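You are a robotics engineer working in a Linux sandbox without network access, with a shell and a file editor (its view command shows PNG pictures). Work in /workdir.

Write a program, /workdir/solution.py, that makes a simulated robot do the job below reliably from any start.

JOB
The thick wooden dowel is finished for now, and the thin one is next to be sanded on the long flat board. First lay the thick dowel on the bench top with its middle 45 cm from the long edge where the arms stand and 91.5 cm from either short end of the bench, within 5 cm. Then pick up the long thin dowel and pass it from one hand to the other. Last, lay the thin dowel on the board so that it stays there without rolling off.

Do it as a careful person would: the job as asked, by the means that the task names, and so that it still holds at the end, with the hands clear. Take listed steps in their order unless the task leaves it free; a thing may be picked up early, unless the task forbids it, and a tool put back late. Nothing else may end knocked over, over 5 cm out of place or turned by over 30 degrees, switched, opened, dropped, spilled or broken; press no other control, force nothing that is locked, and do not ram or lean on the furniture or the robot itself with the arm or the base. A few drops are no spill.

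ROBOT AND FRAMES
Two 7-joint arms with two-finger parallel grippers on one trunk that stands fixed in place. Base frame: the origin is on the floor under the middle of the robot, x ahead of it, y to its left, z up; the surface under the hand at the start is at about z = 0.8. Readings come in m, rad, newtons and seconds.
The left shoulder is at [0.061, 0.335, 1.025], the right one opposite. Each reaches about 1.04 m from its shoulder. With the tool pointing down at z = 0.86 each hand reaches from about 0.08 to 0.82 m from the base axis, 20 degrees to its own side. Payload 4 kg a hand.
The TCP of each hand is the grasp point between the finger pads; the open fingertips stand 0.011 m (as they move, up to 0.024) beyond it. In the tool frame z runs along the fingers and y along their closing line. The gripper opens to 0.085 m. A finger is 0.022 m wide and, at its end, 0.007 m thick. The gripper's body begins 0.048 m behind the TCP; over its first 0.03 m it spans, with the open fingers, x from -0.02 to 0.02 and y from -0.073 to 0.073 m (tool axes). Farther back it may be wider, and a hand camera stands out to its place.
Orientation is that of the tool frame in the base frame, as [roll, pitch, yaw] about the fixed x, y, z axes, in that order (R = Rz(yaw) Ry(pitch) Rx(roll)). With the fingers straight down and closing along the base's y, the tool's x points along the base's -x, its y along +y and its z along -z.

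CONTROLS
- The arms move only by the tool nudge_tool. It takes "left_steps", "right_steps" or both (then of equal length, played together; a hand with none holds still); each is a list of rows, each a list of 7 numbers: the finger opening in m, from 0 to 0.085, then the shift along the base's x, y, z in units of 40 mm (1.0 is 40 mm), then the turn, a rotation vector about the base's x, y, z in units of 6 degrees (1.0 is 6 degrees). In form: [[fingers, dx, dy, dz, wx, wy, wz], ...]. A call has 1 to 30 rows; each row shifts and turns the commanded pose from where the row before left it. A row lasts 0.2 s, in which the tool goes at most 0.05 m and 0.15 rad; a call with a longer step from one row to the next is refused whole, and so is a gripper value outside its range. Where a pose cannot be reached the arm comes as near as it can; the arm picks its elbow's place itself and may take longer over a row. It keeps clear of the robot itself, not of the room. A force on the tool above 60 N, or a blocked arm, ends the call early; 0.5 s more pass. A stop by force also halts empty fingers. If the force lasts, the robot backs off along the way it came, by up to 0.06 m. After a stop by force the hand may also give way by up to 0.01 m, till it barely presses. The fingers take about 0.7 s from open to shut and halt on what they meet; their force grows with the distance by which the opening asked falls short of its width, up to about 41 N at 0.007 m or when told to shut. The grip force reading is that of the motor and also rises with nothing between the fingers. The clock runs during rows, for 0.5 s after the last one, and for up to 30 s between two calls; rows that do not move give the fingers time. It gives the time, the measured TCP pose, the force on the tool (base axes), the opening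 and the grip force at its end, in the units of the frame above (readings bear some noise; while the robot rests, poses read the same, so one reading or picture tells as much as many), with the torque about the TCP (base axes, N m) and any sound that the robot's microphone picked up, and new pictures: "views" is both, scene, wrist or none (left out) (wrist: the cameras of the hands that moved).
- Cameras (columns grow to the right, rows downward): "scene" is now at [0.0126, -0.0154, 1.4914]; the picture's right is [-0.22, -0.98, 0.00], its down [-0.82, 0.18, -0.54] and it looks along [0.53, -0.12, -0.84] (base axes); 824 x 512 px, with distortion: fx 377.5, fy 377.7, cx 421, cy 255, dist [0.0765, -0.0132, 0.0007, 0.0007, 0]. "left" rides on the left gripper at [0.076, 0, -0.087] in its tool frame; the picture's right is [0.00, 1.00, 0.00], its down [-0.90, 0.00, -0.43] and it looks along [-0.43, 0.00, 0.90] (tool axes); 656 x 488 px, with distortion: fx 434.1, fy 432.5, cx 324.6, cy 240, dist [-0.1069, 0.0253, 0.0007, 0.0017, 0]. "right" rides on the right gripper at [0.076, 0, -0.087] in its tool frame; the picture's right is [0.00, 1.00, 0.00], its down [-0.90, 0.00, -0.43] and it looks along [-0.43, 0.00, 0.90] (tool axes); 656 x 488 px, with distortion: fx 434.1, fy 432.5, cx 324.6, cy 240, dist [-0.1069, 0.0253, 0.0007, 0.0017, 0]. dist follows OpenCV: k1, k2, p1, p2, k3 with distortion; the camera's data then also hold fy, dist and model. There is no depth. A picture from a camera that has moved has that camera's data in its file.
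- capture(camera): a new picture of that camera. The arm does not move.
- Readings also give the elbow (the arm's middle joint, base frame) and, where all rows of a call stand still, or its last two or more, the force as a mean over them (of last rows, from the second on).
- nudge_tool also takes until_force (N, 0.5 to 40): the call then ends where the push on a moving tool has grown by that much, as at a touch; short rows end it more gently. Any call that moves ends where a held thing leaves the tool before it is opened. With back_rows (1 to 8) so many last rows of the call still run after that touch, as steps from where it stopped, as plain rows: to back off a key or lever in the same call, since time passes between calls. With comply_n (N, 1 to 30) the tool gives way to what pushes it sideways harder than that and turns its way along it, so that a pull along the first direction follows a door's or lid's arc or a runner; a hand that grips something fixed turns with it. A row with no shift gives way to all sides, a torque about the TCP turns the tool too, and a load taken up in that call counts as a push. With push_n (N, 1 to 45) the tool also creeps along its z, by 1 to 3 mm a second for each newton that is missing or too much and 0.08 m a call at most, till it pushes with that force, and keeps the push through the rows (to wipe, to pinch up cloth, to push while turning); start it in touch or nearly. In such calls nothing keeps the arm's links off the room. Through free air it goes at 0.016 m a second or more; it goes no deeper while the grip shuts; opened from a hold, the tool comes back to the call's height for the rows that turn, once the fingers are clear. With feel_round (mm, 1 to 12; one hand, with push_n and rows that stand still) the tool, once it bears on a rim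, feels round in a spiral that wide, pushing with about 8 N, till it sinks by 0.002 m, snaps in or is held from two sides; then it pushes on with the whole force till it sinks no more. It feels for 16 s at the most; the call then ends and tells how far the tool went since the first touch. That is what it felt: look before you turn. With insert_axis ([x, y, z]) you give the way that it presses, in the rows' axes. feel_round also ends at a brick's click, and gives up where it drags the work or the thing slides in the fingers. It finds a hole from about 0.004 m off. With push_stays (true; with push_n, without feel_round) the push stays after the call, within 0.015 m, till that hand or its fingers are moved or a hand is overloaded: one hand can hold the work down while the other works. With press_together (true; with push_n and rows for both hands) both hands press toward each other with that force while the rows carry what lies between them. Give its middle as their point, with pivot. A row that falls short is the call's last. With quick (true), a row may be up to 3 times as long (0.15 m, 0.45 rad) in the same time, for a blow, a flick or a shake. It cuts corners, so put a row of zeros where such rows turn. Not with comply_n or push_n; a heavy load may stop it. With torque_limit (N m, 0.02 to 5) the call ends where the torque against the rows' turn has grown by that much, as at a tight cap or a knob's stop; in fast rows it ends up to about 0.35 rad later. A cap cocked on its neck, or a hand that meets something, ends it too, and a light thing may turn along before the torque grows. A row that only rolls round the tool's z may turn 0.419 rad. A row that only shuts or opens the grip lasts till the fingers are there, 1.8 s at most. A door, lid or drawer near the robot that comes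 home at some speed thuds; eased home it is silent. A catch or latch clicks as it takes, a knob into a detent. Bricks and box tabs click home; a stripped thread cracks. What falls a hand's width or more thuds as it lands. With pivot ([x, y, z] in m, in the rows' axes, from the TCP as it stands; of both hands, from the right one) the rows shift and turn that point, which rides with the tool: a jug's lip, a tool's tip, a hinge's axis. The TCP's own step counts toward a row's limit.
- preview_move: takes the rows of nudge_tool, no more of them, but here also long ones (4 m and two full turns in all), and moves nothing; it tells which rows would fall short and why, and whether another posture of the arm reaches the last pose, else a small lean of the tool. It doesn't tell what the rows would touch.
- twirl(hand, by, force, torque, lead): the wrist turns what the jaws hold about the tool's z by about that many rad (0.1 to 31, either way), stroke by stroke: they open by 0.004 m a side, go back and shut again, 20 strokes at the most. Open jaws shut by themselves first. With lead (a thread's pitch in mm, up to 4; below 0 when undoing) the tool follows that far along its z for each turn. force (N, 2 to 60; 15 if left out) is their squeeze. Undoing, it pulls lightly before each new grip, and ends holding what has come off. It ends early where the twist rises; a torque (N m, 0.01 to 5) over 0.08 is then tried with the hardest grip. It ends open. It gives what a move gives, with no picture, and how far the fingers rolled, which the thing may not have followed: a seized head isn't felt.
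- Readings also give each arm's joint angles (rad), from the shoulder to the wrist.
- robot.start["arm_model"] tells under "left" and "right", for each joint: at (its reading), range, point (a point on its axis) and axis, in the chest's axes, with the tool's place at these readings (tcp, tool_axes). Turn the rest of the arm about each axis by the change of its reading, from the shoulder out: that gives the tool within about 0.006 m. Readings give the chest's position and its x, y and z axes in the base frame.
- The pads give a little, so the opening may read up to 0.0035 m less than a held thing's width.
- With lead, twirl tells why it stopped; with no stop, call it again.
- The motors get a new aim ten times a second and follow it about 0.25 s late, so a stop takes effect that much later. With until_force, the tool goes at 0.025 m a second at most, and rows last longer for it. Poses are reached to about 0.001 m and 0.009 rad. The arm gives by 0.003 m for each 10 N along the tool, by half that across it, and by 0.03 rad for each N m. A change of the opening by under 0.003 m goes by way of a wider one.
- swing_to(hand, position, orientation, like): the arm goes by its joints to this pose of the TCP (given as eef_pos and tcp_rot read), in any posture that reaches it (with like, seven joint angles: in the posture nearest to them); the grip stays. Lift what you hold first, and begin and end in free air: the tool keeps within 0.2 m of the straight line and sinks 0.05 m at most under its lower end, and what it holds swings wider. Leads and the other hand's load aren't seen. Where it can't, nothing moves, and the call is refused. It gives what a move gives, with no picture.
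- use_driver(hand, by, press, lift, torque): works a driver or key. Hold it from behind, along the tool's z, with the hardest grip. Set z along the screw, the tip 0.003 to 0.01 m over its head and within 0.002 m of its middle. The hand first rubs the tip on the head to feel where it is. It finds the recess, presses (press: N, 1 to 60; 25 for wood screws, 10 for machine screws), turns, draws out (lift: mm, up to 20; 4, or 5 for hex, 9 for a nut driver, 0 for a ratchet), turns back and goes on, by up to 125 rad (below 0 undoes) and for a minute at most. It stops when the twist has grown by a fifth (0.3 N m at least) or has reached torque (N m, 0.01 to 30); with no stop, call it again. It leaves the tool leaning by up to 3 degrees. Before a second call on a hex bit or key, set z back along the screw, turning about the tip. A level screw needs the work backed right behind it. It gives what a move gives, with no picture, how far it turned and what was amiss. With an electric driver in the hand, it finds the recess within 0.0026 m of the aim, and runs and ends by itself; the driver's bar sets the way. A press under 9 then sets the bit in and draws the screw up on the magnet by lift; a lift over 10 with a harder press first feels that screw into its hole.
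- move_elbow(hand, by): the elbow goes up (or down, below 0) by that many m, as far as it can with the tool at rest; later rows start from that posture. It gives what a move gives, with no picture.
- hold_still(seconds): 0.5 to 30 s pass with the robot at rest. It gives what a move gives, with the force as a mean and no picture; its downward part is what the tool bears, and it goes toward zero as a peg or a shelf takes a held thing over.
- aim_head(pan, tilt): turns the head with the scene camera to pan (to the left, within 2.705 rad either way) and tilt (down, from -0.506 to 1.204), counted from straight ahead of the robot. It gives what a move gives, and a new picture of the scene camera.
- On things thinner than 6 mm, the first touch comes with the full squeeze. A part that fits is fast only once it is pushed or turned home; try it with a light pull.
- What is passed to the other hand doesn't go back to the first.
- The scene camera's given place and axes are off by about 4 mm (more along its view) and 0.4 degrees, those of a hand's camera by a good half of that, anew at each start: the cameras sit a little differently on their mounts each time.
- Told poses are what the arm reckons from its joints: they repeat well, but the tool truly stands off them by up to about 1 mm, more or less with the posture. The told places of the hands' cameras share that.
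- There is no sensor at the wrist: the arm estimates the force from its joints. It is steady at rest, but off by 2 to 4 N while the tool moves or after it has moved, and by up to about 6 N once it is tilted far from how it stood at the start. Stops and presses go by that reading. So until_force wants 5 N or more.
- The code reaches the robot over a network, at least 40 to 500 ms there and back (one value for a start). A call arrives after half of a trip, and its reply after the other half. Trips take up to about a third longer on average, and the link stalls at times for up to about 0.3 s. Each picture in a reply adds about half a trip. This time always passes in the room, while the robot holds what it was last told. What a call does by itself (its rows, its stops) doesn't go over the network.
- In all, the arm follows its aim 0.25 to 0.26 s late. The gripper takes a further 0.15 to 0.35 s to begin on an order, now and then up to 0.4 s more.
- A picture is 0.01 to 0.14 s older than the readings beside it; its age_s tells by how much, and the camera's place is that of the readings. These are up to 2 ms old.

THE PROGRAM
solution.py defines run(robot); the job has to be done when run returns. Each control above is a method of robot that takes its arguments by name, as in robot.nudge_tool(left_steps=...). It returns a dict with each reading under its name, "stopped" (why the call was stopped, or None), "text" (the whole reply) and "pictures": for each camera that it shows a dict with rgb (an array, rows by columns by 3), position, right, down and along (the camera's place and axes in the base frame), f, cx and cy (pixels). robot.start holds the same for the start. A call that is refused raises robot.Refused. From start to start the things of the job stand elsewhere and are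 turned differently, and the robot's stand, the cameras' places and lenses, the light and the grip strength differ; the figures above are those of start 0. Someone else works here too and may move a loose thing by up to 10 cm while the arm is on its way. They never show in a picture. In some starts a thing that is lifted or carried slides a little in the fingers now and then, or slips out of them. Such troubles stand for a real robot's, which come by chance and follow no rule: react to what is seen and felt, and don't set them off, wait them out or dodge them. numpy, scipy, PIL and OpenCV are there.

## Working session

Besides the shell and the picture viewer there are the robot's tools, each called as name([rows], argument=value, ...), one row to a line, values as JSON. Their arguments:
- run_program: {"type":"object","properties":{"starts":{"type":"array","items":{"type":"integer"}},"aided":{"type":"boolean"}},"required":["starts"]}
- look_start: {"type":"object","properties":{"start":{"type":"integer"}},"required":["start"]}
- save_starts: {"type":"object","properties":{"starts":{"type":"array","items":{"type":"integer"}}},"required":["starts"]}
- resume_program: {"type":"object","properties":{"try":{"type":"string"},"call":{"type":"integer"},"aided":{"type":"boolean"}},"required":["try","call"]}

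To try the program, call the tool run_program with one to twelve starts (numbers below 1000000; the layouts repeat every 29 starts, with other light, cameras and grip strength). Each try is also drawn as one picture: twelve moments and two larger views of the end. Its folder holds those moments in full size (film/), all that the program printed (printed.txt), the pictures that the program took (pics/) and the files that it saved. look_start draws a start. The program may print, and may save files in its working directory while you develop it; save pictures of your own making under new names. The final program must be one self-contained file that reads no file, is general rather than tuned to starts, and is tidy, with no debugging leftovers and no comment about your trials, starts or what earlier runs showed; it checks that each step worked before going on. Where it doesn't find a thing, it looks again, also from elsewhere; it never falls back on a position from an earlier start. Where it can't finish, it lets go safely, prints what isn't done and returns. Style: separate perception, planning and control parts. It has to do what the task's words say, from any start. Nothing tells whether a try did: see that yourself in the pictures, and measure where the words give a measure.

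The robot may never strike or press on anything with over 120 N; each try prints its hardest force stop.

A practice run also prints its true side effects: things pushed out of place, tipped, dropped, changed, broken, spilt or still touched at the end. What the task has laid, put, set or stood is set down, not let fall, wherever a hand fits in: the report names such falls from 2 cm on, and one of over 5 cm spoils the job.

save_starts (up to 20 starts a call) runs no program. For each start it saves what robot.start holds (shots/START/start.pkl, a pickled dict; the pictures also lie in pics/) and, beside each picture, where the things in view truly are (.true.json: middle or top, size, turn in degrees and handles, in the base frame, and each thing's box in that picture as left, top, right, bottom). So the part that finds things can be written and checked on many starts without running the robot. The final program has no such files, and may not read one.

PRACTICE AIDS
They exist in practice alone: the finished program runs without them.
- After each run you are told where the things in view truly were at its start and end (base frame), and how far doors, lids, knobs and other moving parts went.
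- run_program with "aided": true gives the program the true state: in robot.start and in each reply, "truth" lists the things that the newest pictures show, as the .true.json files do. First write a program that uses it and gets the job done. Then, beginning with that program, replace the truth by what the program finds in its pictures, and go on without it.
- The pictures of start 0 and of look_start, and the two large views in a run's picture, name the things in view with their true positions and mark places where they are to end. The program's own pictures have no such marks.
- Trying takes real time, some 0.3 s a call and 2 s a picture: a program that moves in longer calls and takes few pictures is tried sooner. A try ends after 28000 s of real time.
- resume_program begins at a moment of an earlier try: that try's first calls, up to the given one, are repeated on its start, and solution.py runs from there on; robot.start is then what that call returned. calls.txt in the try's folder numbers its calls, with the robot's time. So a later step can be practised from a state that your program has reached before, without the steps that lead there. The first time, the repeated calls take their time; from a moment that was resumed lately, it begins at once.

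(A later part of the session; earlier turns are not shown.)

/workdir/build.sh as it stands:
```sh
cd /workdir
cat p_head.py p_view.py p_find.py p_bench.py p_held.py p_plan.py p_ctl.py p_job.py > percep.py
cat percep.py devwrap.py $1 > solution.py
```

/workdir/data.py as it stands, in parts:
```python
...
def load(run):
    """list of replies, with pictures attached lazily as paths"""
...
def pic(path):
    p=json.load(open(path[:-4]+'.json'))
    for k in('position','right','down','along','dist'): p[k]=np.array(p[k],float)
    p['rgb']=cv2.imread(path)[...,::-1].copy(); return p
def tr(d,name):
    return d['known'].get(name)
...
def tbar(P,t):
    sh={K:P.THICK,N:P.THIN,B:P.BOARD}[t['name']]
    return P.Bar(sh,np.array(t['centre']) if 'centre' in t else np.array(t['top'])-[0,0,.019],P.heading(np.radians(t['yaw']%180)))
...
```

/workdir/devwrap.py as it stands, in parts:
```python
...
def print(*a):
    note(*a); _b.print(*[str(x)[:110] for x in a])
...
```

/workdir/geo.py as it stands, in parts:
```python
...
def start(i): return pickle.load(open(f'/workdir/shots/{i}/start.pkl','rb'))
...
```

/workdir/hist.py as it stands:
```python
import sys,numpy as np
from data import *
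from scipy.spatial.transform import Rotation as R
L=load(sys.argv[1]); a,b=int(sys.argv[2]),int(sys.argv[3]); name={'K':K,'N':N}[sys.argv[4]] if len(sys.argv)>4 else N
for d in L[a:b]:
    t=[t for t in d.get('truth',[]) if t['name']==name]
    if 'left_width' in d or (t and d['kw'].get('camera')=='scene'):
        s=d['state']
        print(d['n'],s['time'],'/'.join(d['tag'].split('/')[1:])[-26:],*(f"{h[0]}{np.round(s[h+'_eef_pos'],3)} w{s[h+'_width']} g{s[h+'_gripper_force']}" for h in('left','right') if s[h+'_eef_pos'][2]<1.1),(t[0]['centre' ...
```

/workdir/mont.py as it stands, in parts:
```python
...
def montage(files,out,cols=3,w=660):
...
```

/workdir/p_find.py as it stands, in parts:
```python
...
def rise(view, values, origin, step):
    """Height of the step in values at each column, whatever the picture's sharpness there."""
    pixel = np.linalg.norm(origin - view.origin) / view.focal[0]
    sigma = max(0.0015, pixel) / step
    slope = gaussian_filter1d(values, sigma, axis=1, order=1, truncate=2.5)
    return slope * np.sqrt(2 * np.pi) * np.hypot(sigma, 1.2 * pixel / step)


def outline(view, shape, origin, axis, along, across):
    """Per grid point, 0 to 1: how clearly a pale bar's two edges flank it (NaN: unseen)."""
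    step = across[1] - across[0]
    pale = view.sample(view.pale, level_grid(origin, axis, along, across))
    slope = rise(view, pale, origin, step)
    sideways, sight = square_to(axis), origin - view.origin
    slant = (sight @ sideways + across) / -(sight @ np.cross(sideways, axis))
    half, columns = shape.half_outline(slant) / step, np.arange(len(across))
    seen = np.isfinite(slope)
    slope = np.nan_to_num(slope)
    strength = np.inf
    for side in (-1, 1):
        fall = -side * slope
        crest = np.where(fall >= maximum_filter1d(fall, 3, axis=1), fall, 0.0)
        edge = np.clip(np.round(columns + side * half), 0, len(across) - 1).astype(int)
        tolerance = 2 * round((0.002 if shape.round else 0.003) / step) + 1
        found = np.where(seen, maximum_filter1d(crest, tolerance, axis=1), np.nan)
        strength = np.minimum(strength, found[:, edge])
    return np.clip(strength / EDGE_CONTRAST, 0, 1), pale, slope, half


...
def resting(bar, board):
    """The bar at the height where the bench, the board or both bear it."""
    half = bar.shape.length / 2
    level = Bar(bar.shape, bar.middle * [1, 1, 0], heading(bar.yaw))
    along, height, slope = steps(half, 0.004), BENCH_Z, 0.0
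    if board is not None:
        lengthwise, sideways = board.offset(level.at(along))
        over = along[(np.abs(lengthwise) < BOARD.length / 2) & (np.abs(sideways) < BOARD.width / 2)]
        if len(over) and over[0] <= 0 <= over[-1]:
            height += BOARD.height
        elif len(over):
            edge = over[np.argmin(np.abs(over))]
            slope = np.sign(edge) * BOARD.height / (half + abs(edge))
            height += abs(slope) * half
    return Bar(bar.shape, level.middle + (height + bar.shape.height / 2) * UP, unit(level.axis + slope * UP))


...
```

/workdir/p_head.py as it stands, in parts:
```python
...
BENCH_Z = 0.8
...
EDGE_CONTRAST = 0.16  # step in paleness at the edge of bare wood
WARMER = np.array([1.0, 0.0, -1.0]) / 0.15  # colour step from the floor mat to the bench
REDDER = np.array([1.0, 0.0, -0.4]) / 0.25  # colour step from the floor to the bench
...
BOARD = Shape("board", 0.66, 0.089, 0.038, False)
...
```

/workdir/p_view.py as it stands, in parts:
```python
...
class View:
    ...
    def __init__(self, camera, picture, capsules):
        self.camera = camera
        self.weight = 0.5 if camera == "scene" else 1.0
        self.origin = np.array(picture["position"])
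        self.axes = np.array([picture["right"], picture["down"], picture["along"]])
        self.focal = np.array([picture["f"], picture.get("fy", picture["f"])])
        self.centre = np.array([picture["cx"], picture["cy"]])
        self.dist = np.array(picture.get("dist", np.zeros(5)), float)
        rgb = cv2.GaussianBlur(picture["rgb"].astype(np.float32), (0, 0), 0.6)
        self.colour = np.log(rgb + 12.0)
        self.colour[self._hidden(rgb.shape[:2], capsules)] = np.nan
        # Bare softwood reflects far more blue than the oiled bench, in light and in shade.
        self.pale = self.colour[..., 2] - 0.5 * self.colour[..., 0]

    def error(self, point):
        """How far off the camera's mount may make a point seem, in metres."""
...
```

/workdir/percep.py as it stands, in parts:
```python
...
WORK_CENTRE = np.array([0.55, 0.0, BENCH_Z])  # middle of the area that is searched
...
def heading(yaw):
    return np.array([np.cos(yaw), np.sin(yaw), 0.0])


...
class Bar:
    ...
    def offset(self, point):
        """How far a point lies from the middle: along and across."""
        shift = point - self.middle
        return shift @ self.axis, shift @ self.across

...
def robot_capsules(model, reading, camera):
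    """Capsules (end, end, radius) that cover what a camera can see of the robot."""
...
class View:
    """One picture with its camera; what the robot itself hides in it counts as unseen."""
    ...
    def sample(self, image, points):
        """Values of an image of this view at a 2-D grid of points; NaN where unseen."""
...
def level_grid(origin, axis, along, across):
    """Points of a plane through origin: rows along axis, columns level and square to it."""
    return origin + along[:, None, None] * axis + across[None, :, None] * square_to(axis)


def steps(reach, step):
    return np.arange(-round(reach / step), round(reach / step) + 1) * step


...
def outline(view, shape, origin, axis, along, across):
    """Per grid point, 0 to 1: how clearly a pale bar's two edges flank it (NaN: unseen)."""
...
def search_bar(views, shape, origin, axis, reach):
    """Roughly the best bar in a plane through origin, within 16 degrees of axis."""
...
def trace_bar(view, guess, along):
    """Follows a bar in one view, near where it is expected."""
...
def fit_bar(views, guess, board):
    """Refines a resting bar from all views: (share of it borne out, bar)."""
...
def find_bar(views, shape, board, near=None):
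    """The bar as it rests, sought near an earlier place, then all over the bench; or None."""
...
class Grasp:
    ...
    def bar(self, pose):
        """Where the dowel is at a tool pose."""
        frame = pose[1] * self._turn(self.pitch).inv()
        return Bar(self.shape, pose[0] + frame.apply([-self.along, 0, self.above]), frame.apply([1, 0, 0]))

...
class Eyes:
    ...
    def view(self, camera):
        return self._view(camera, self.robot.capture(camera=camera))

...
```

```bash
cd /workdir && cat mont.py; python hist.py runs/009_start9 20 48 K | cut -c1-220; python - <<'E'
from data import *
L=load('runs/009_start9')
prev=None
for d in L:
    for t in d.get('truth',[]):
        if t['name']=='pencil' and (t['centre'],t['yaw'])!=prev: prev=(t['centre'],t['yaw']); print(d['n'],d['tag'],prev)
L=load('runs/009_start3')
ps=[p for d in L[1:10] for p in d['paths'].values()]; print(ps)
ims=[cv2.resize(cv2.imread(p),(656,440)) for p in ps]
ims+=[np.zeros_like(ims[0])]*(6-len(ims))
cv2.imwrite('v/a.png',np.vstack([np.hstack(ims[:3]),np.hstack(ims[3:6])]))
E
```

```text
import sys,cv2,numpy as np
def montage(files,out,cols=3,w=660):
    ims=[]
    for f in files:
        im=cv2.imread(f) if isinstance(f,str) else f
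        h=int(im.shape[0]*w/im.shape[1])
        im=cv2.resize(im,(w,h),interpolation=cv2.INTER_AREA)
        if isinstance(f,str): cv2.putText(im,f[-34:],(4,14),0,0.45,(0,255,255),1)
        ims.append(im)
    H=max(i.shape[0] for i in ims)
    ims=[np.pad(i,((0,H-i.shape[0]),(0,0),(0,0))) for i in ims]
    while len(ims)%cols: ims.append(np.zeros_like(ims[0]))
    cv2.imwrite(out,np.vstack([np.hstack(ims[i:i+cols]) for i in range(0,len(ims),cols)]))
if __name__=='__main__':
    montage(sys.argv[4:],sys.argv[1],int(sys.argv[2]),int(sys.argv[3]))
20 59.5 dvance/lay_thick/pick/grip l[0.314 0.084 0.865] w0.0315 g30.9 ([0.314, 0.078, 0.854], 92.0, 2)
21 61.0 /lay_thick/lift/carry/move l[0.314 0.084 0.89 ] w0.0315 g31.1 ([0.314, 0.078, 0.879], 92.0, 3)
22 65.2 hick/carry/move/nudge_tool l[0.576 0.065 0.89 ] w0.0381 g0.0 ([0.452, 0.059, 0.816], 96.0, 141)
23 67.1 hick/carry/move/nudge_tool l[0.576 0.064 0.89 ] w0.0 g25.4 ([0.399, 0.054, 0.816], 96.0, 50)
24 69.3 survey/park/rise l[0.576 0.064 0.951] w0.0 g25.1 ([0.399, 0.054, 0.816], 96.0, 50)
25 72.2 survey/park ([0.399, 0.054, 0.816], 96.0, 50)
26 75.2 survey/park ([0.399, 0.054, 0.816], 96.0, 50)
27 76.9 survey/look_around ([0.399, 0.054, 0.816], 96.0, 50)
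28 79.2 survey/look_around ([0.399, 0.054, 0.816], 96.0, 50)
29 81.1 survey/look_around ([0.399, 0.054, 0.816], 96.0, 50)
32 86.9 e_room/make_room/pick/move l[0.368 0.365 0.917] w0.072 g0.0 ([0.399, 0.054, 0.816], 96.0, 50)
33 86.9 room/pick/locate/look/view l[0.368 0.365 0.917] w0.072 g0.0 ([0.399, 0.054, 0.816], 96.0, 50)
36 93.8 om/make_room/pick/approach l[0.368 0.364 0.834] w0.0588 g0.1 ([0.399, 0.054, 0.816], 96.0, 50)
37 96.9 m/make_room/pick/feel_down l[0.368 0.364 0.819] w0.0588 g0.4 ([0.399, 0.054, 0.816], 96.0, 50)
38 96.9 room/pick/locate/look/view l[0.368 0.364 0.819] w0.0588 g0.4 ([0.399, 0.054, 0.816], 96.0, 50)
41 101.1 e_room/make_room/pick/move l[0.369 0.363 0.828] w0.0588 g0.0 ([0.399, 0.054, 0.816], 96.0, 50)
42 103.0 e_room/make_room/pick/grip l[0.369 0.363 0.828] w0.0315 g30.6 ([0.399, 0.054, 0.816], 96.0, 49)
43 105.2 ke_room/make_room/approach l[0.399 0.366 0.828] w0.0315 g30.9 ([0.423, 0.056, 0.816], 95.0, 49)
44 107.3 oom/make_room/release/grip l[0.398 0.366 0.829] w0.0372 g0.4 ([0.426, 0.057, 0.816], 95.0, 38)
45 109.2 oom/make_room/release/grip l[0.398 0.366 0.829] w0.0573 g0.1 ([0.428, 0.057, 0.816], 95.0, 31)
46 112.6 oom/make_room/release/rise l[0.398 0.366 0.95 ] w0.0573 g0.0 ([0.428, 0.057, 0.816], 95.0, 31)
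47 113.9 survey/park/rise l[0.398 0.366 0.95 ] w0.0573 g0.1 ([0.428, 0.057, 0.816], 95.0, 31)
0  ([0.465, 0.5, 0.804], 114.0)
26 review/survey/park ([0.492, 0.502, 0.804], 168.0)
['runs/009_start3/pics/007_scene.png', 'runs/009_start3/pics/008_scene.png', 'runs/009_start3/pics/009_scene.png', 'runs/009_start3/pics/010_left.png', 'runs/009_start3/pics/011_right.png']
```

View /workdir/v/a.png

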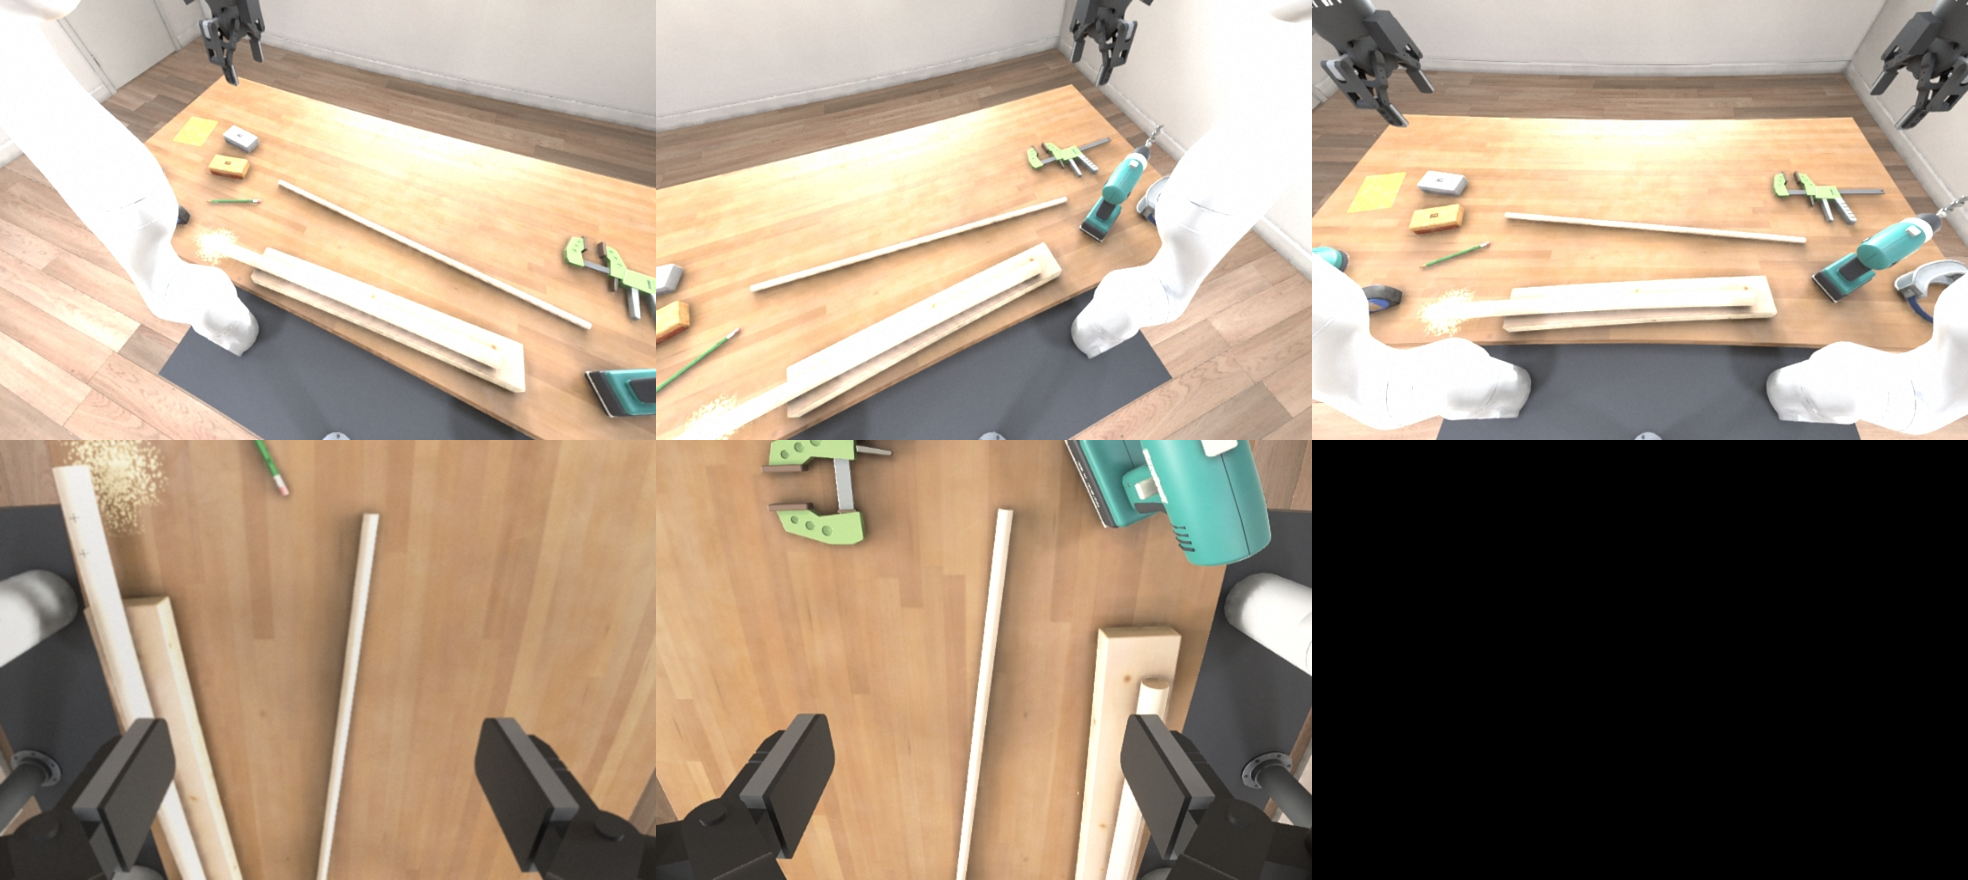

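```bash
cd /workdir && cat > ev4.py <<'E'
"""replay logged looks: python ev4.py [gain=..] [only=survey|locate] [first] runs..."""
import sys,glob,time,importlib,numpy as np
from data import *
from multiprocessing import Pool
opt=dict(a.split('=') for a in sys.argv[1:] if '=' in a); runs=[a for a in sys.argv[1:] if '=' not in a]
P=importlib.import_module(opt.get('mod','percep'))
gs,gh=float(opt.get('gs',1)),float(opt.get('gh',1))
def groups(L):
    g=[]
    for d in L[1:]:
        if d['cams'] and 'look' in d['tag']:
            g.append(d)
            if d['cams']==['right']: yield g; g=[]
        else: g=[]
def mk(L,d):
    c=d['cams'][0]; p=pic(d['paths'][c]); p['rgb']=np.clip(p['rgb']*(gs if c=='scene' else gh),0,255).round().astype(np.uint8)
    return P.View(c,p,P.robot_capsules(L[0]['arm_model'],d['state'],c))
def work(run):
    cv2.setNumThreads(1); L=load(run); out=[]; seen=0
    for g in groups(L):
        d=g[-1]; survey='survey' in d['tag']
        if opt.get('only') and opt['only'] not in d['tag']: continue
        if 'first' in opt and seen>=int(opt['first']): break
        seen+=1
        V=[mk(L,x) for x in g]; board=None
        held=d['state']['left_gripper_force']>10 or d['state']['right_gripper_force']>10
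        names=(B,K,N) if survey else (B,) if 'lay_thin' in d['tag'] else (B,N) if held or 'thin' in d['tag'] else (B,K) if 'thick' in d['tag'] else (B,)
        for n in names:
            t=tbar(P,tr(d,n)); near=None if survey and seen==1 else t
            b=P.find_bar(V,t.shape,board,near)
            if n==B: board=b or t
            if b is None: out.append((run,d['n'],d['tag'],n,-1,0,0,0,0)); continue
            sh=P.fit_bar(V,b,None if n==B else board)[0]; a,c=t.offset(b.middle)
            out.append((run,d['n'],d['tag'],n,sh,a*1000,c*1000,(b.middle[2]-t.middle[2])*1000,(np.degrees(b.yaw-t.yaw)+90)%180-90))
    return out
if __name__=='__main__':
    t0=time.time(); R=sum(Pool(2).map(work,runs,1),[])
    for r in R:
        if r[4]<float(opt.get('low',.45)) or abs(r[5])>20 or abs(r[6])>7 or abs(r[7])>4: print(r[0][5:],r[1],r[2][-34:],r[3][:5],np.round(r[4:],2).tolist())
    for n in (B,K,N):
        A=np.array([r[4:] for r in R if r[3]==n])
        if len(A): print(n,len(A),'share pct0,5,50',np.percentile(A[:,0],[0,5,50]).round(2),'abs err 50',np.median(abs(A[:,1:]),0).round(1),'95',np.percentile(abs(A[:,1:]),95,0).round(1),'max',abs(A[:,1:]).max(0).round(1))
    print(round(time.time()-t0),'s')
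E
cp percep.py percep0.py; export OMP_NUM_THREADS=1; python ev4.py mod=percep0 first=1 runs/00[6-9]_*
```

```text
009_start3 9 review/survey/look_around/view thick [-1, 0, 0, 0, 0]
backer board top 25 share pct0,5,50 [0.95 0.95 0.99] abs err 50 [2.1 1.1 0.  0.2] 95 [7.6 3.5 0.  0.6] max [10.2  3.9  0.   0.6]
thick four-spot dowel 25 share pct0,5,50 [-1.    0.95  0.98] abs err 50 [5.  1.5 0.  0.5] 95 [8.  3.5 0.  1. ] max [9.7 5.  0.  1.1]
thin dowel 25 share pct0,5,50 [0.96 0.97 0.99] abs err 50 [3.1 1.  0.  0.2] 95 [10.   3.1  0.   0.5] max [10.5  4.9  0.   0.7]
57 s
```

save_starts(starts=[200,201,202,203,204,205,206,207,208,209,210,211,212,213,214,215,216,217,218,219])

```text
shots/200: start.pkl, pics/000_scene.true.json, pics/000_right.true.json, pics/000_left.true.json
shots/201: start.pkl, pics/000_scene.true.json, pics/000_right.true.json, pics/000_left.true.json
shots/202: start.pkl, pics/000_scene.true.json, pics/000_right.true.json, pics/000_left.true.json
shots/203: start.pkl, pics/000_scene.true.json, pics/000_right.true.json, pics/000_left.true.json
shots/204: start.pkl, pics/000_scene.true.json, pics/000_right.true.json, pics/000_left.true.json
shots/205: start.pkl, pics/000_scene.true.json, pics/000_right.true.json, pics/000_left.true.json
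shots/206: start.pkl, pics/000_scene.true.json, pics/000_right.true.json, pics/000_left.true.json
shots/207: start.pkl, pics/000_scene.true.json, pics/000_right.true.json, pics/000_left.true.json
shots/208: start.pkl, pics/000_scene.true.json, pics/000_right.true.json, pics/000_left.true.json
shots/209: start.pkl, pics/000_scene.true.json, pics/000_right.true.json, pics/000_left.true.json
shots/210: start.pkl, pics/000_scene.true.json, pics/000_right.true.json, pics/000_left.true.json
shots/211: start.pkl, pics/000_scene.true.json, pics/000_right.true.json, pics/000_left.true.json
shots/212: start.pkl, pics/000_scene.true.json, pics/000_right.true.json, pics/000_left.true.json
shots/213: start.pkl, pics/000_scene.true.json, pics/000_right.true.json, pics/000_left.true.json
shots/214: start.pkl, pics/000_scene.true.json, pics/000_right.true.json, pics/000_left.true.json
shots/215: start.pkl, pics/000_scene.true.json, pics/000_right.true.json, pics/000_left.true.json
shots/216: start.pkl, pics/000_scene.true.json, pics/000_right.true.json, pics/000_left.true.json
shots/217: start.pkl, pics/000_scene.true.json, pics/000_right.true.json, pics/000_left.true.json
shots/218: start.pkl, pics/000_scene.true.json, pics/000_right.true.json, pics/000_left.true.json
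shots/219: start.pkl, pics/000_scene.true.json, pics/000_right.true.json, pics/000_left.true.json
```

save_starts(starts=[220,221,222,223,224,225,226,227,228,229,230,231,232,233,234,235,236,237,238,239])

```text
shots/220: start.pkl, pics/000_scene.true.json, pics/000_right.true.json, pics/000_left.true.json
shots/221: start.pkl, pics/000_scene.true.json, pics/000_right.true.json, pics/000_left.true.json
shots/222: start.pkl, pics/000_scene.true.json, pics/000_right.true.json, pics/000_left.true.json
shots/223: start.pkl, pics/000_scene.true.json, pics/000_right.true.json, pics/000_left.true.json
shots/224: start.pkl, pics/000_scene.true.json, pics/000_right.true.json, pics/000_left.true.json
shots/225: start.pkl, pics/000_scene.true.json, pics/000_right.true.json, pics/000_left.true.json
shots/226: start.pkl, pics/000_scene.true.json, pics/000_right.true.json, pics/000_left.true.json
shots/227: start.pkl, pics/000_scene.true.json, pics/000_right.true.json, pics/000_left.true.json
shots/228: start.pkl, pics/000_scene.true.json, pics/000_right.true.json, pics/000_left.true.json
shots/229: start.pkl, pics/000_scene.true.json, pics/000_right.true.json, pics/000_left.true.json
shots/230: start.pkl, pics/000_scene.true.json, pics/000_right.true.json, pics/000_left.true.json
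shots/231: start.pkl, pics/000_scene.true.json, pics/000_right.true.json, pics/000_left.true.json
shots/232: start.pkl, pics/000_scene.true.json, pics/000_right.true.json, pics/000_left.true.json
shots/233: start.pkl, pics/000_scene.true.json, pics/000_right.true.json, pics/000_left.true.json
shots/234: start.pkl, pics/000_scene.true.json, pics/000_right.true.json, pics/000_left.true.json
shots/235: start.pkl, pics/000_scene.true.json, pics/000_right.true.json, pics/000_left.true.json
shots/236: start.pkl, pics/000_scene.true.json, pics/000_right.true.json, pics/000_left.true.json
shots/237: start.pkl, pics/000_scene.true.json, pics/000_right.true.json, pics/000_left.true.json
shots/238: start.pkl, pics/000_scene.true.json, pics/000_right.true.json, pics/000_left.true.json
shots/239: start.pkl, pics/000_scene.true.json, pics/000_right.true.json, pics/000_left.true.json
```

save_starts(starts=[240,241,242,243,244,245,246,247,248,249,250,251,252,253,254,255,256,257,258,259])

```text
shots/240: start.pkl, pics/000_scene.true.json, pics/000_right.true.json, pics/000_left.true.json
shots/241: start.pkl, pics/000_scene.true.json, pics/000_right.true.json, pics/000_left.true.json
shots/242: start.pkl, pics/000_scene.true.json, pics/000_right.true.json, pics/000_left.true.json
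shots/243: start.pkl, pics/000_scene.true.json, pics/000_right.true.json, pics/000_left.true.json
shots/244: start.pkl, pics/000_scene.true.json, pics/000_right.true.json, pics/000_left.true.json
shots/245: start.pkl, pics/000_scene.true.json, pics/000_right.true.json, pics/000_left.true.json
shots/246: start.pkl, pics/000_scene.true.json, pics/000_right.true.json, pics/000_left.true.json
shots/247: start.pkl, pics/000_scene.true.json, pics/000_right.true.json, pics/000_left.true.json
shots/248: start.pkl, pics/000_scene.true.json, pics/000_right.true.json, pics/000_left.true.json
shots/249: start.pkl, pics/000_scene.true.json, pics/000_right.true.json, pics/000_left.true.json
shots/250: start.pkl, pics/000_scene.true.json, pics/000_right.true.json, pics/000_left.true.json
shots/251: start.pkl, pics/000_scene.true.json, pics/000_right.true.json, pics/000_left.true.json
shots/252: start.pkl, pics/000_scene.true.json, pics/000_right.true.json, pics/000_left.true.json
shots/253: start.pkl, pics/000_scene.true.json, pics/000_right.true.json, pics/000_left.true.json
shots/254: start.pkl, pics/000_scene.true.json, pics/000_right.true.json, pics/000_left.true.json
shots/255: start.pkl, pics/000_scene.true.json, pics/000_right.true.json, pics/000_left.true.json
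shots/256: start.pkl, pics/000_scene.true.json, pics/000_right.true.json, pics/000_left.true.json
shots/257: start.pkl, pics/000_scene.true.json, pics/000_right.true.json, pics/000_left.true.json
shots/258: start.pkl, pics/000_scene.true.json, pics/000_right.true.json, pics/000_left.true.json
shots/259: start.pkl, pics/000_scene.true.json, pics/000_right.true.json, pics/000_left.true.json
```

save_starts(starts=[260,261,262,263,264,265,266,267,268,269,270,271,272,273,274,275,276,277,278,279])

```text
shots/260: start.pkl, pics/000_scene.true.json, pics/000_right.true.json, pics/000_left.true.json
shots/261: start.pkl, pics/000_scene.true.json, pics/000_right.true.json, pics/000_left.true.json
shots/262: start.pkl, pics/000_scene.true.json, pics/000_right.true.json, pics/000_left.true.json
shots/263: start.pkl, pics/000_scene.true.json, pics/000_right.true.json, pics/000_left.true.json
shots/264: start.pkl, pics/000_scene.true.json, pics/000_right.true.json, pics/000_left.true.json
shots/265: start.pkl, pics/000_scene.true.json, pics/000_right.true.json, pics/000_left.true.json
shots/266: start.pkl, pics/000_scene.true.json, pics/000_right.true.json, pics/000_left.true.json
shots/267: start.pkl, pics/000_scene.true.json, pics/000_right.true.json, pics/000_left.true.json
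shots/268: start.pkl, pics/000_scene.true.json, pics/000_right.true.json, pics/000_left.true.json
shots/269: start.pkl, pics/000_scene.true.json, pics/000_right.true.json, pics/000_left.true.json
shots/270: start.pkl, pics/000_scene.true.json, pics/000_right.true.json, pics/000_left.true.json
shots/271: start.pkl, pics/000_scene.true.json, pics/000_right.true.json, pics/000_left.true.json
shots/272: start.pkl, pics/000_scene.true.json, pics/000_right.true.json, pics/000_left.true.json
shots/273: start.pkl, pics/000_scene.true.json, pics/000_right.true.json, pics/000_left.true.json
shots/274: start.pkl, pics/000_scene.true.json, pics/000_right.true.json, pics/000_left.true.json
shots/275: start.pkl, pics/000_scene.true.json, pics/000_right.true.json, pics/000_left.true.json
shots/276: start.pkl, pics/000_scene.true.json, pics/000_right.true.json, pics/000_left.true.json
shots/277: start.pkl, pics/000_scene.true.json, pics/000_right.true.json, pics/000_left.true.json
shots/278: start.pkl, pics/000_scene.true.json, pics/000_right.true.json, pics/000_left.true.json
shots/279: start.pkl, pics/000_scene.true.json, pics/000_right.true.json, pics/000_left.true.json
```

save_starts(starts=[280,281,282,283,284,285,286,287,288,289,290,291,292,293,294,295,296,297,298,299])

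```text
shots/280: start.pkl, pics/000_scene.true.json, pics/000_right.true.json, pics/000_left.true.json
shots/281: start.pkl, pics/000_scene.true.json, pics/000_right.true.json, pics/000_left.true.json
shots/282: start.pkl, pics/000_scene.true.json, pics/000_right.true.json, pics/000_left.true.json
shots/283: start.pkl, pics/000_scene.true.json, pics/000_right.true.json, pics/000_left.true.json
shots/284: start.pkl, pics/000_scene.true.json, pics/000_right.true.json, pics/000_left.true.json
shots/285: start.pkl, pics/000_scene.true.json, pics/000_right.true.json, pics/000_left.true.json
shots/286: start.pkl, pics/000_scene.true.json, pics/000_right.true.json, pics/000_left.true.json
shots/287: start.pkl, pics/000_scene.true.json, pics/000_right.true.json, pics/000_left.true.json
shots/288: start.pkl, pics/000_scene.true.json, pics/000_right.true.json, pics/000_left.true.json
shots/289: start.pkl, pics/000_scene.true.json, pics/000_right.true.json, pics/000_left.true.json
shots/290: start.pkl, pics/000_scene.true.json, pics/000_right.true.json, pics/000_left.true.json
shots/291: start.pkl, pics/000_scene.true.json, pics/000_right.true.json, pics/000_left.true.json
shots/292: start.pkl, pics/000_scene.true.json, pics/000_right.true.json, pics/000_left.true.json
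shots/293: start.pkl, pics/000_scene.true.json, pics/000_right.true.json, pics/000_left.true.json
shots/294: start.pkl, pics/000_scene.true.json, pics/000_right.true.json, pics/000_left.true.json
shots/295: start.pkl, pics/000_scene.true.json, pics/000_right.true.json, pics/000_left.true.json
shots/296: start.pkl, pics/000_scene.true.json, pics/000_right.true.json, pics/000_left.true.json
shots/297: start.pkl, pics/000_scene.true.json, pics/000_right.true.json, pics/000_left.true.json
shots/298: start.pkl, pics/000_scene.true.json, pics/000_right.true.json, pics/000_left.true.json
shots/299: start.pkl, pics/000_scene.true.json, pics/000_right.true.json, pics/000_left.true.json
```

```bash
cd /workdir && python - <<'E'
import glob,pickle,numpy as np,percep as P,cv2
from mont import montage
rows=[]
for f in glob.glob('shots/*/start.pkl'):
    s=int(f.split('/')[1]); d=pickle.load(open(f,'rb')); r=[s]
    for c in('scene','left','right'):
        v=P.View(c,d['pictures'][c],P.robot_capsules(d['arm_model'],d,c))
        g=P.level_grid(np.array([.52,0,.8]),P.heading(np.pi/2),P.steps(.45,.01),P.steps(.18,.01))
        col=np.exp(v.sample(v.colour,g))-12
        r+=list(np.nanmedian(col,(0,1)))
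    rows.append(r)
A=np.array(rows)
for k,c in enumerate(('scene','left','right')):
    M=A[:,1+3*k:4+3*k]; o=np.argsort(M[:,2]); o=o[np.isfinite(M[o,2])]
    print(c,'pct',np.nanpercentile(M,[0,5,50,95,100],0).round().tolist())
    print('  dark',[(int(A[i,0]),int(M[i,2])) for i in o[:5]],'bright',[(int(A[i,0]),int(M[i,0]),int(M[i,2])) for i in o[-8:]])
print(A[A[:,0]==3].round())
o=np.argsort(A[:,3]); ss=[int(A[i,0]) for i in list(o[-6:])+list(o[:3])]
montage([f'shots/{s}/pics/000_scene.png' for s in ss],'v/a.png',3,600)
E
```

```text
scene pct [[149.0, 119.0, 93.0], [167.0, 134.0, 102.0], [200.0, 159.0, 123.0], [227.0, 185.0, 146.0], [254.0, 226.0, 180.0]]
  dark [(257, 93), (283, 94), (219, 96), (19, 97), (20, 99)] bright [(209, 218, 145), (236, 219, 146), (23, 227, 146), (15, 226, 147), (218, 230, 149), (271, 207, 155), (259, 193, 157), (3, 254, 179)]
left pct [[105.0, 82.0, 60.0], [152.0, 120.0, 92.0], [186.0, 145.0, 109.0], [216.0, 169.0, 130.0], [229.0, 179.0, 136.0]]
  dark [(228, 60), (251, 82), (286, 82), (269, 85), (217, 90)] bright [(239, 203, 130), (278, 223, 130), (23, 208, 132), (263, 229, 132), (4, 204, 133), (210, 216, 134), (243, 205, 134), (281, 224, 136)]
right pct [[141.0, 111.0, 82.0], [159.0, 125.0, 93.0], [188.0, 147.0, 111.0], [220.0, 170.0, 135.0], [238.0, 196.0, 155.0]]
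  dark [(256, 82), (286, 86), (251, 86), (233, 86), (257, 88)] bright [(8, 201, 134), (20, 231, 134), (236, 222, 135), (244, 220, 136), (269, 166, 142), (211, 237, 144), (259, 223, 146), (264, 238, 155)]
[[  3. 254. 226. 180. 206. 163. 123. 182. 143. 107.]]
```

View /workdir/v/a.png

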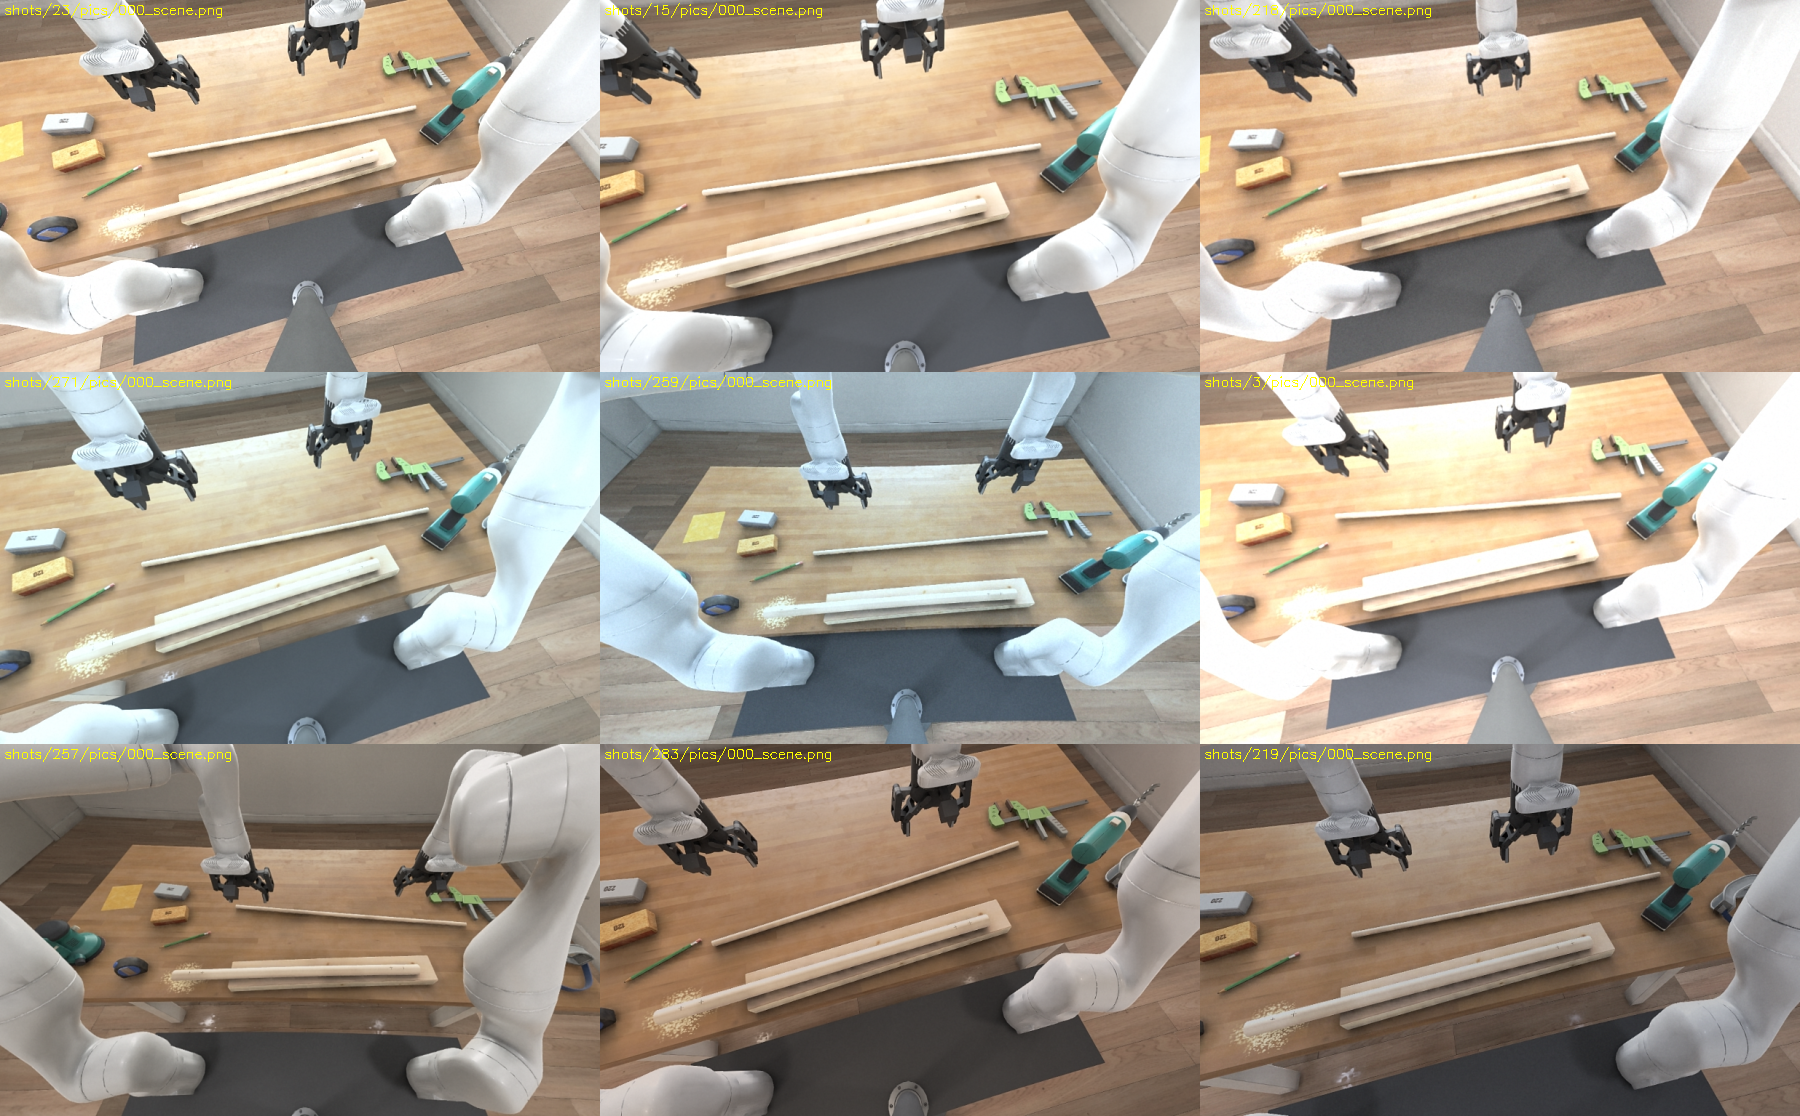

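```bash
cd /workdir && python - <<'E'
def sub(f,a,b):
    s=open(f).read(); assert s.count(a)==1,(f,a,s.count(a)); open(f,'w').write(s.replace(a,b))
sub('p_view.py','''        self.pale = self.colour[..., 2] - 0.5 * self.colour[..., 0]
''','''        self.pale = self.colour[..., 2] - 0.5 * self.colour[..., 0]
        self.glare = (rgb[..., 2] > GLARE).astype(np.float32)
''')
sub('p_head.py','''WARMER = ''','''GLARE = 232  # against a ground with more blue than this, nothing can look paler
WARMER = ''')
sub('p_find.py','''    pale = view.sample(view.pale, level_grid(origin, axis, along, across))
    slope = rise(view, pale, origin, step)
''','''    grid = level_grid(origin, axis, along, across)
    pale, glare = view.sample(view.pale, grid), view.sample(view.glare, grid) > 0.5
    slope = rise(view, pale, origin, step)
''')
sub('p_find.py','''        edge = np.clip(np.round(columns + side * half), 0, len(across) - 1).astype(int)
        tolerance = 2 * round((0.002 if shape.round else 0.003) / step) + 1
        found = np.where(seen, maximum_filter1d(crest, tolerance, axis=1), np.nan)
        strength = np.minimum(strength, found[:, edge])
''','''        edge, ground = (np.clip(np.round(columns + side * (half + beyond / step)), 0, columns[-1]).astype(int)
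                        for beyond in (0.0, 0.005))
        tolerance = 2 * round((0.002 if shape.round else 0.003) / step) + 1
        found = np.where(seen, maximum_filter1d(crest, tolerance, axis=1), np.nan)[:, edge]
        found[glare[:, ground] & (found < EDGE_CONTRAST)] = np.nan
        strength = np.minimum(strength, found)
''')
sub('p_find.py','''        over = along[(np.abs(lengthwise) < BOARD.length / 2) & (np.abs(sideways) < BOARD.width / 2)]
''','''        # Right at the board's edge, the height that was supposed so far is kept.
        raised = bar.middle[2] > BENCH_Z + BOARD.height
        reach = BOARD.width / 2 + (bar.shape.width / 2 if raised else 0.0)
        over = along[(np.abs(lengthwise) < BOARD.length / 2) & (np.abs(sideways) < reach)]
''')
E
sh build.sh; export OMP_NUM_THREADS=1; python ev4.py runs/009_start3 runs/009_start5 runs/009_start15 runs/009_start1; python ev4.py first=1 gs=1.35 gh=1.25 runs/00[6-9]_*
```

```text
009_start3 9 review/survey/look_around/view thick [-1, 0, 0, 0, 0]
009_start3 18 review/survey/look_around/view thick [0.37, 3.94, -2.79, 0.0, 1.78]
009_start3 52 nce/review/survey/look_around/view thick [-1, 0, 0, 0, 0]
009_start3 61 nce/review/survey/look_around/view thick [0.37, 3.82, -3.04, 0.0, 1.79]
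009_start3 102 review/survey/look_around/view thick [-1, 0, 0, 0, 0]
009_start3 111 review/survey/look_around/view thick [0.36, -0.22, -0.46, 0.0, 0.98]
009_start3 144 review/survey/look_around/view thick [-1, 0, 0, 0, 0]
009_start3 153 review/survey/look_around/view thick [0.36, 1.95, -2.72, 0.0, 1.72]
backer board top 88 share pct0,5,50 [0.64 0.69 0.98] abs err 50 [2.  2.  0.  0.2] 95 [6.  4.5 0.  0.9] max [8.  5.  0.  1.1]
thick four-spot dowel 42 share pct0,5,50 [-1.   -1.    0.87] abs err 50 [4.  0.7 0.  0.4] 95 [9.8 4.1 0.  1.7] max [10.   4.1  0.   1.8]
thin dowel 51 share pct0,5,50 [0.69 0.82 0.99] abs err 50 [2.  1.  0.  0.3] 95 [10.   3.   0.   0.7] max [16.   4.5  0.   0.9]
87 s
006_start15 9 review/survey/look_around/view thick [0.24, 6.25, 2.01, 0.0, 0.99]
008_start59 9 review/survey/look_around/view thick [-1, 0, 0, 0, 0]
008_start61 9 review/survey/look_around/view thick [-1, 0, 0, 0, 0]
009_start15 9 review/survey/look_around/view thick [0.25, 6.25, 1.99, 0.0, 0.99]
009_start3 9 review/survey/look_around/view thick [-1, 0, 0, 0, 0]
backer board top 25 share pct0,5,50 [0.87 0.96 0.99] abs err 50 [2.1 1.2 0.  0.2] 95 [5.9 3.4 0.  0.6] max [10.2  4.   0.   0.7]
thick four-spot dowel 25 share pct0,5,50 [-1.   -1.    0.79] abs err 50 [4.1 1.4 0.  0.5] 95 [10.   3.4  0.   1. ] max [13.4  5.2  0.   1. ]
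thin dowel 25 share pct0,5,50 [0.88 0.95 0.98] abs err 50 [3.2 1.2 0.  0.3] 95 [8.2 4.7 0.  0.8] max [10.7  6.5  0.   0.8]
45 s
```

```bash
cd /workdir && cat > dbg2.py <<'E'
import sys,numpy as np,percep as P
from data import *
run,n,name=sys.argv[1],int(sys.argv[2]),{'K':K,'N':N,'B':B}[sys.argv[3]]; gs,gh=(float(x) for x in (sys.argv[4:6] or (1,1)))
L=load(run); g=[]
for d in L[n::-1]:
    if d['cams'] and 'look' in d['tag'] and (not g or d['cams']!=['right']): g.insert(0,d)
    else: break
def mk(d):
    c=d['cams'][0]; p=pic(d['paths'][c]); p['rgb']=np.clip(p['rgb']*(gs if c=='scene' else gh),0,255).round().astype(np.uint8)
    return P.View(c,p,P.robot_capsules(L[0]['arm_model'],d['state'],c))
V=[mk(d) for d in g]; t=tbar(P,tr(L[n],name)); board=tbar(P,tr(L[n],B)) if name!=B else None
print('from truth',P.fit_bar(V,t,board))
for z in (.8,.838):
    b=P.search_bar(V,t.shape,np.r_[P.WORK_CENTRE[:2],z+t.shape.height/2],P.heading(np.pi/2),.4); print(z,b.middle.round(3),np.degrees(b.yaw).round(1),P.fit_bar(V,b,board)[0])
along=P.steps(t.shape.length/2+.2,P.ROW); ims=[]
for v in V:
    across=P.steps(.06,.001); G=P.level_grid(t.middle,t.axis,along,across)
    rgb=np.nan_to_num(np.exp(v.sample(v.colour,G))-12).clip(0,255).astype(np.uint8)[...,::-1]
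    st=P.outline(v,t.shape,t.middle,t.axis,along,across)[0]; s=np.dstack([np.nan_to_num(st)*255]*3); s[np.isnan(st)]=(120,0,0)
    pr=P.trace_bar(v,t,along).presence; b=np.zeros((len(along),20,3)); b[:,:,1]=np.clip(pr,0,1)[:,None]*255; b[:,:,2]=np.clip(-pr,0,1)[:,None]*255
    ims+=[rgb,s.astype(np.uint8),b.astype(np.uint8)]
cv2.imwrite('v/a.png',cv2.resize(np.hstack(ims),None,fx=1.3,fy=2))
E
python dbg2.py runs/009_start3 9 K
```

```text
from truth (np.float64(0.18324607329842935), Bar(shape=Shape(name='thick dowel', length=0.762, width=0.032, height=0.032, round=True), middle=array([0.2173194 , 0.12804596, 0.854     ]), axis=array([-0.05064779,  0.99871658,  0.        ])))
0.8 [0.187 0.372 0.816] 94.1 0.23684210526315785
0.838 [0.215 0.126 0.854] 92.3 0.19371727748691103
```

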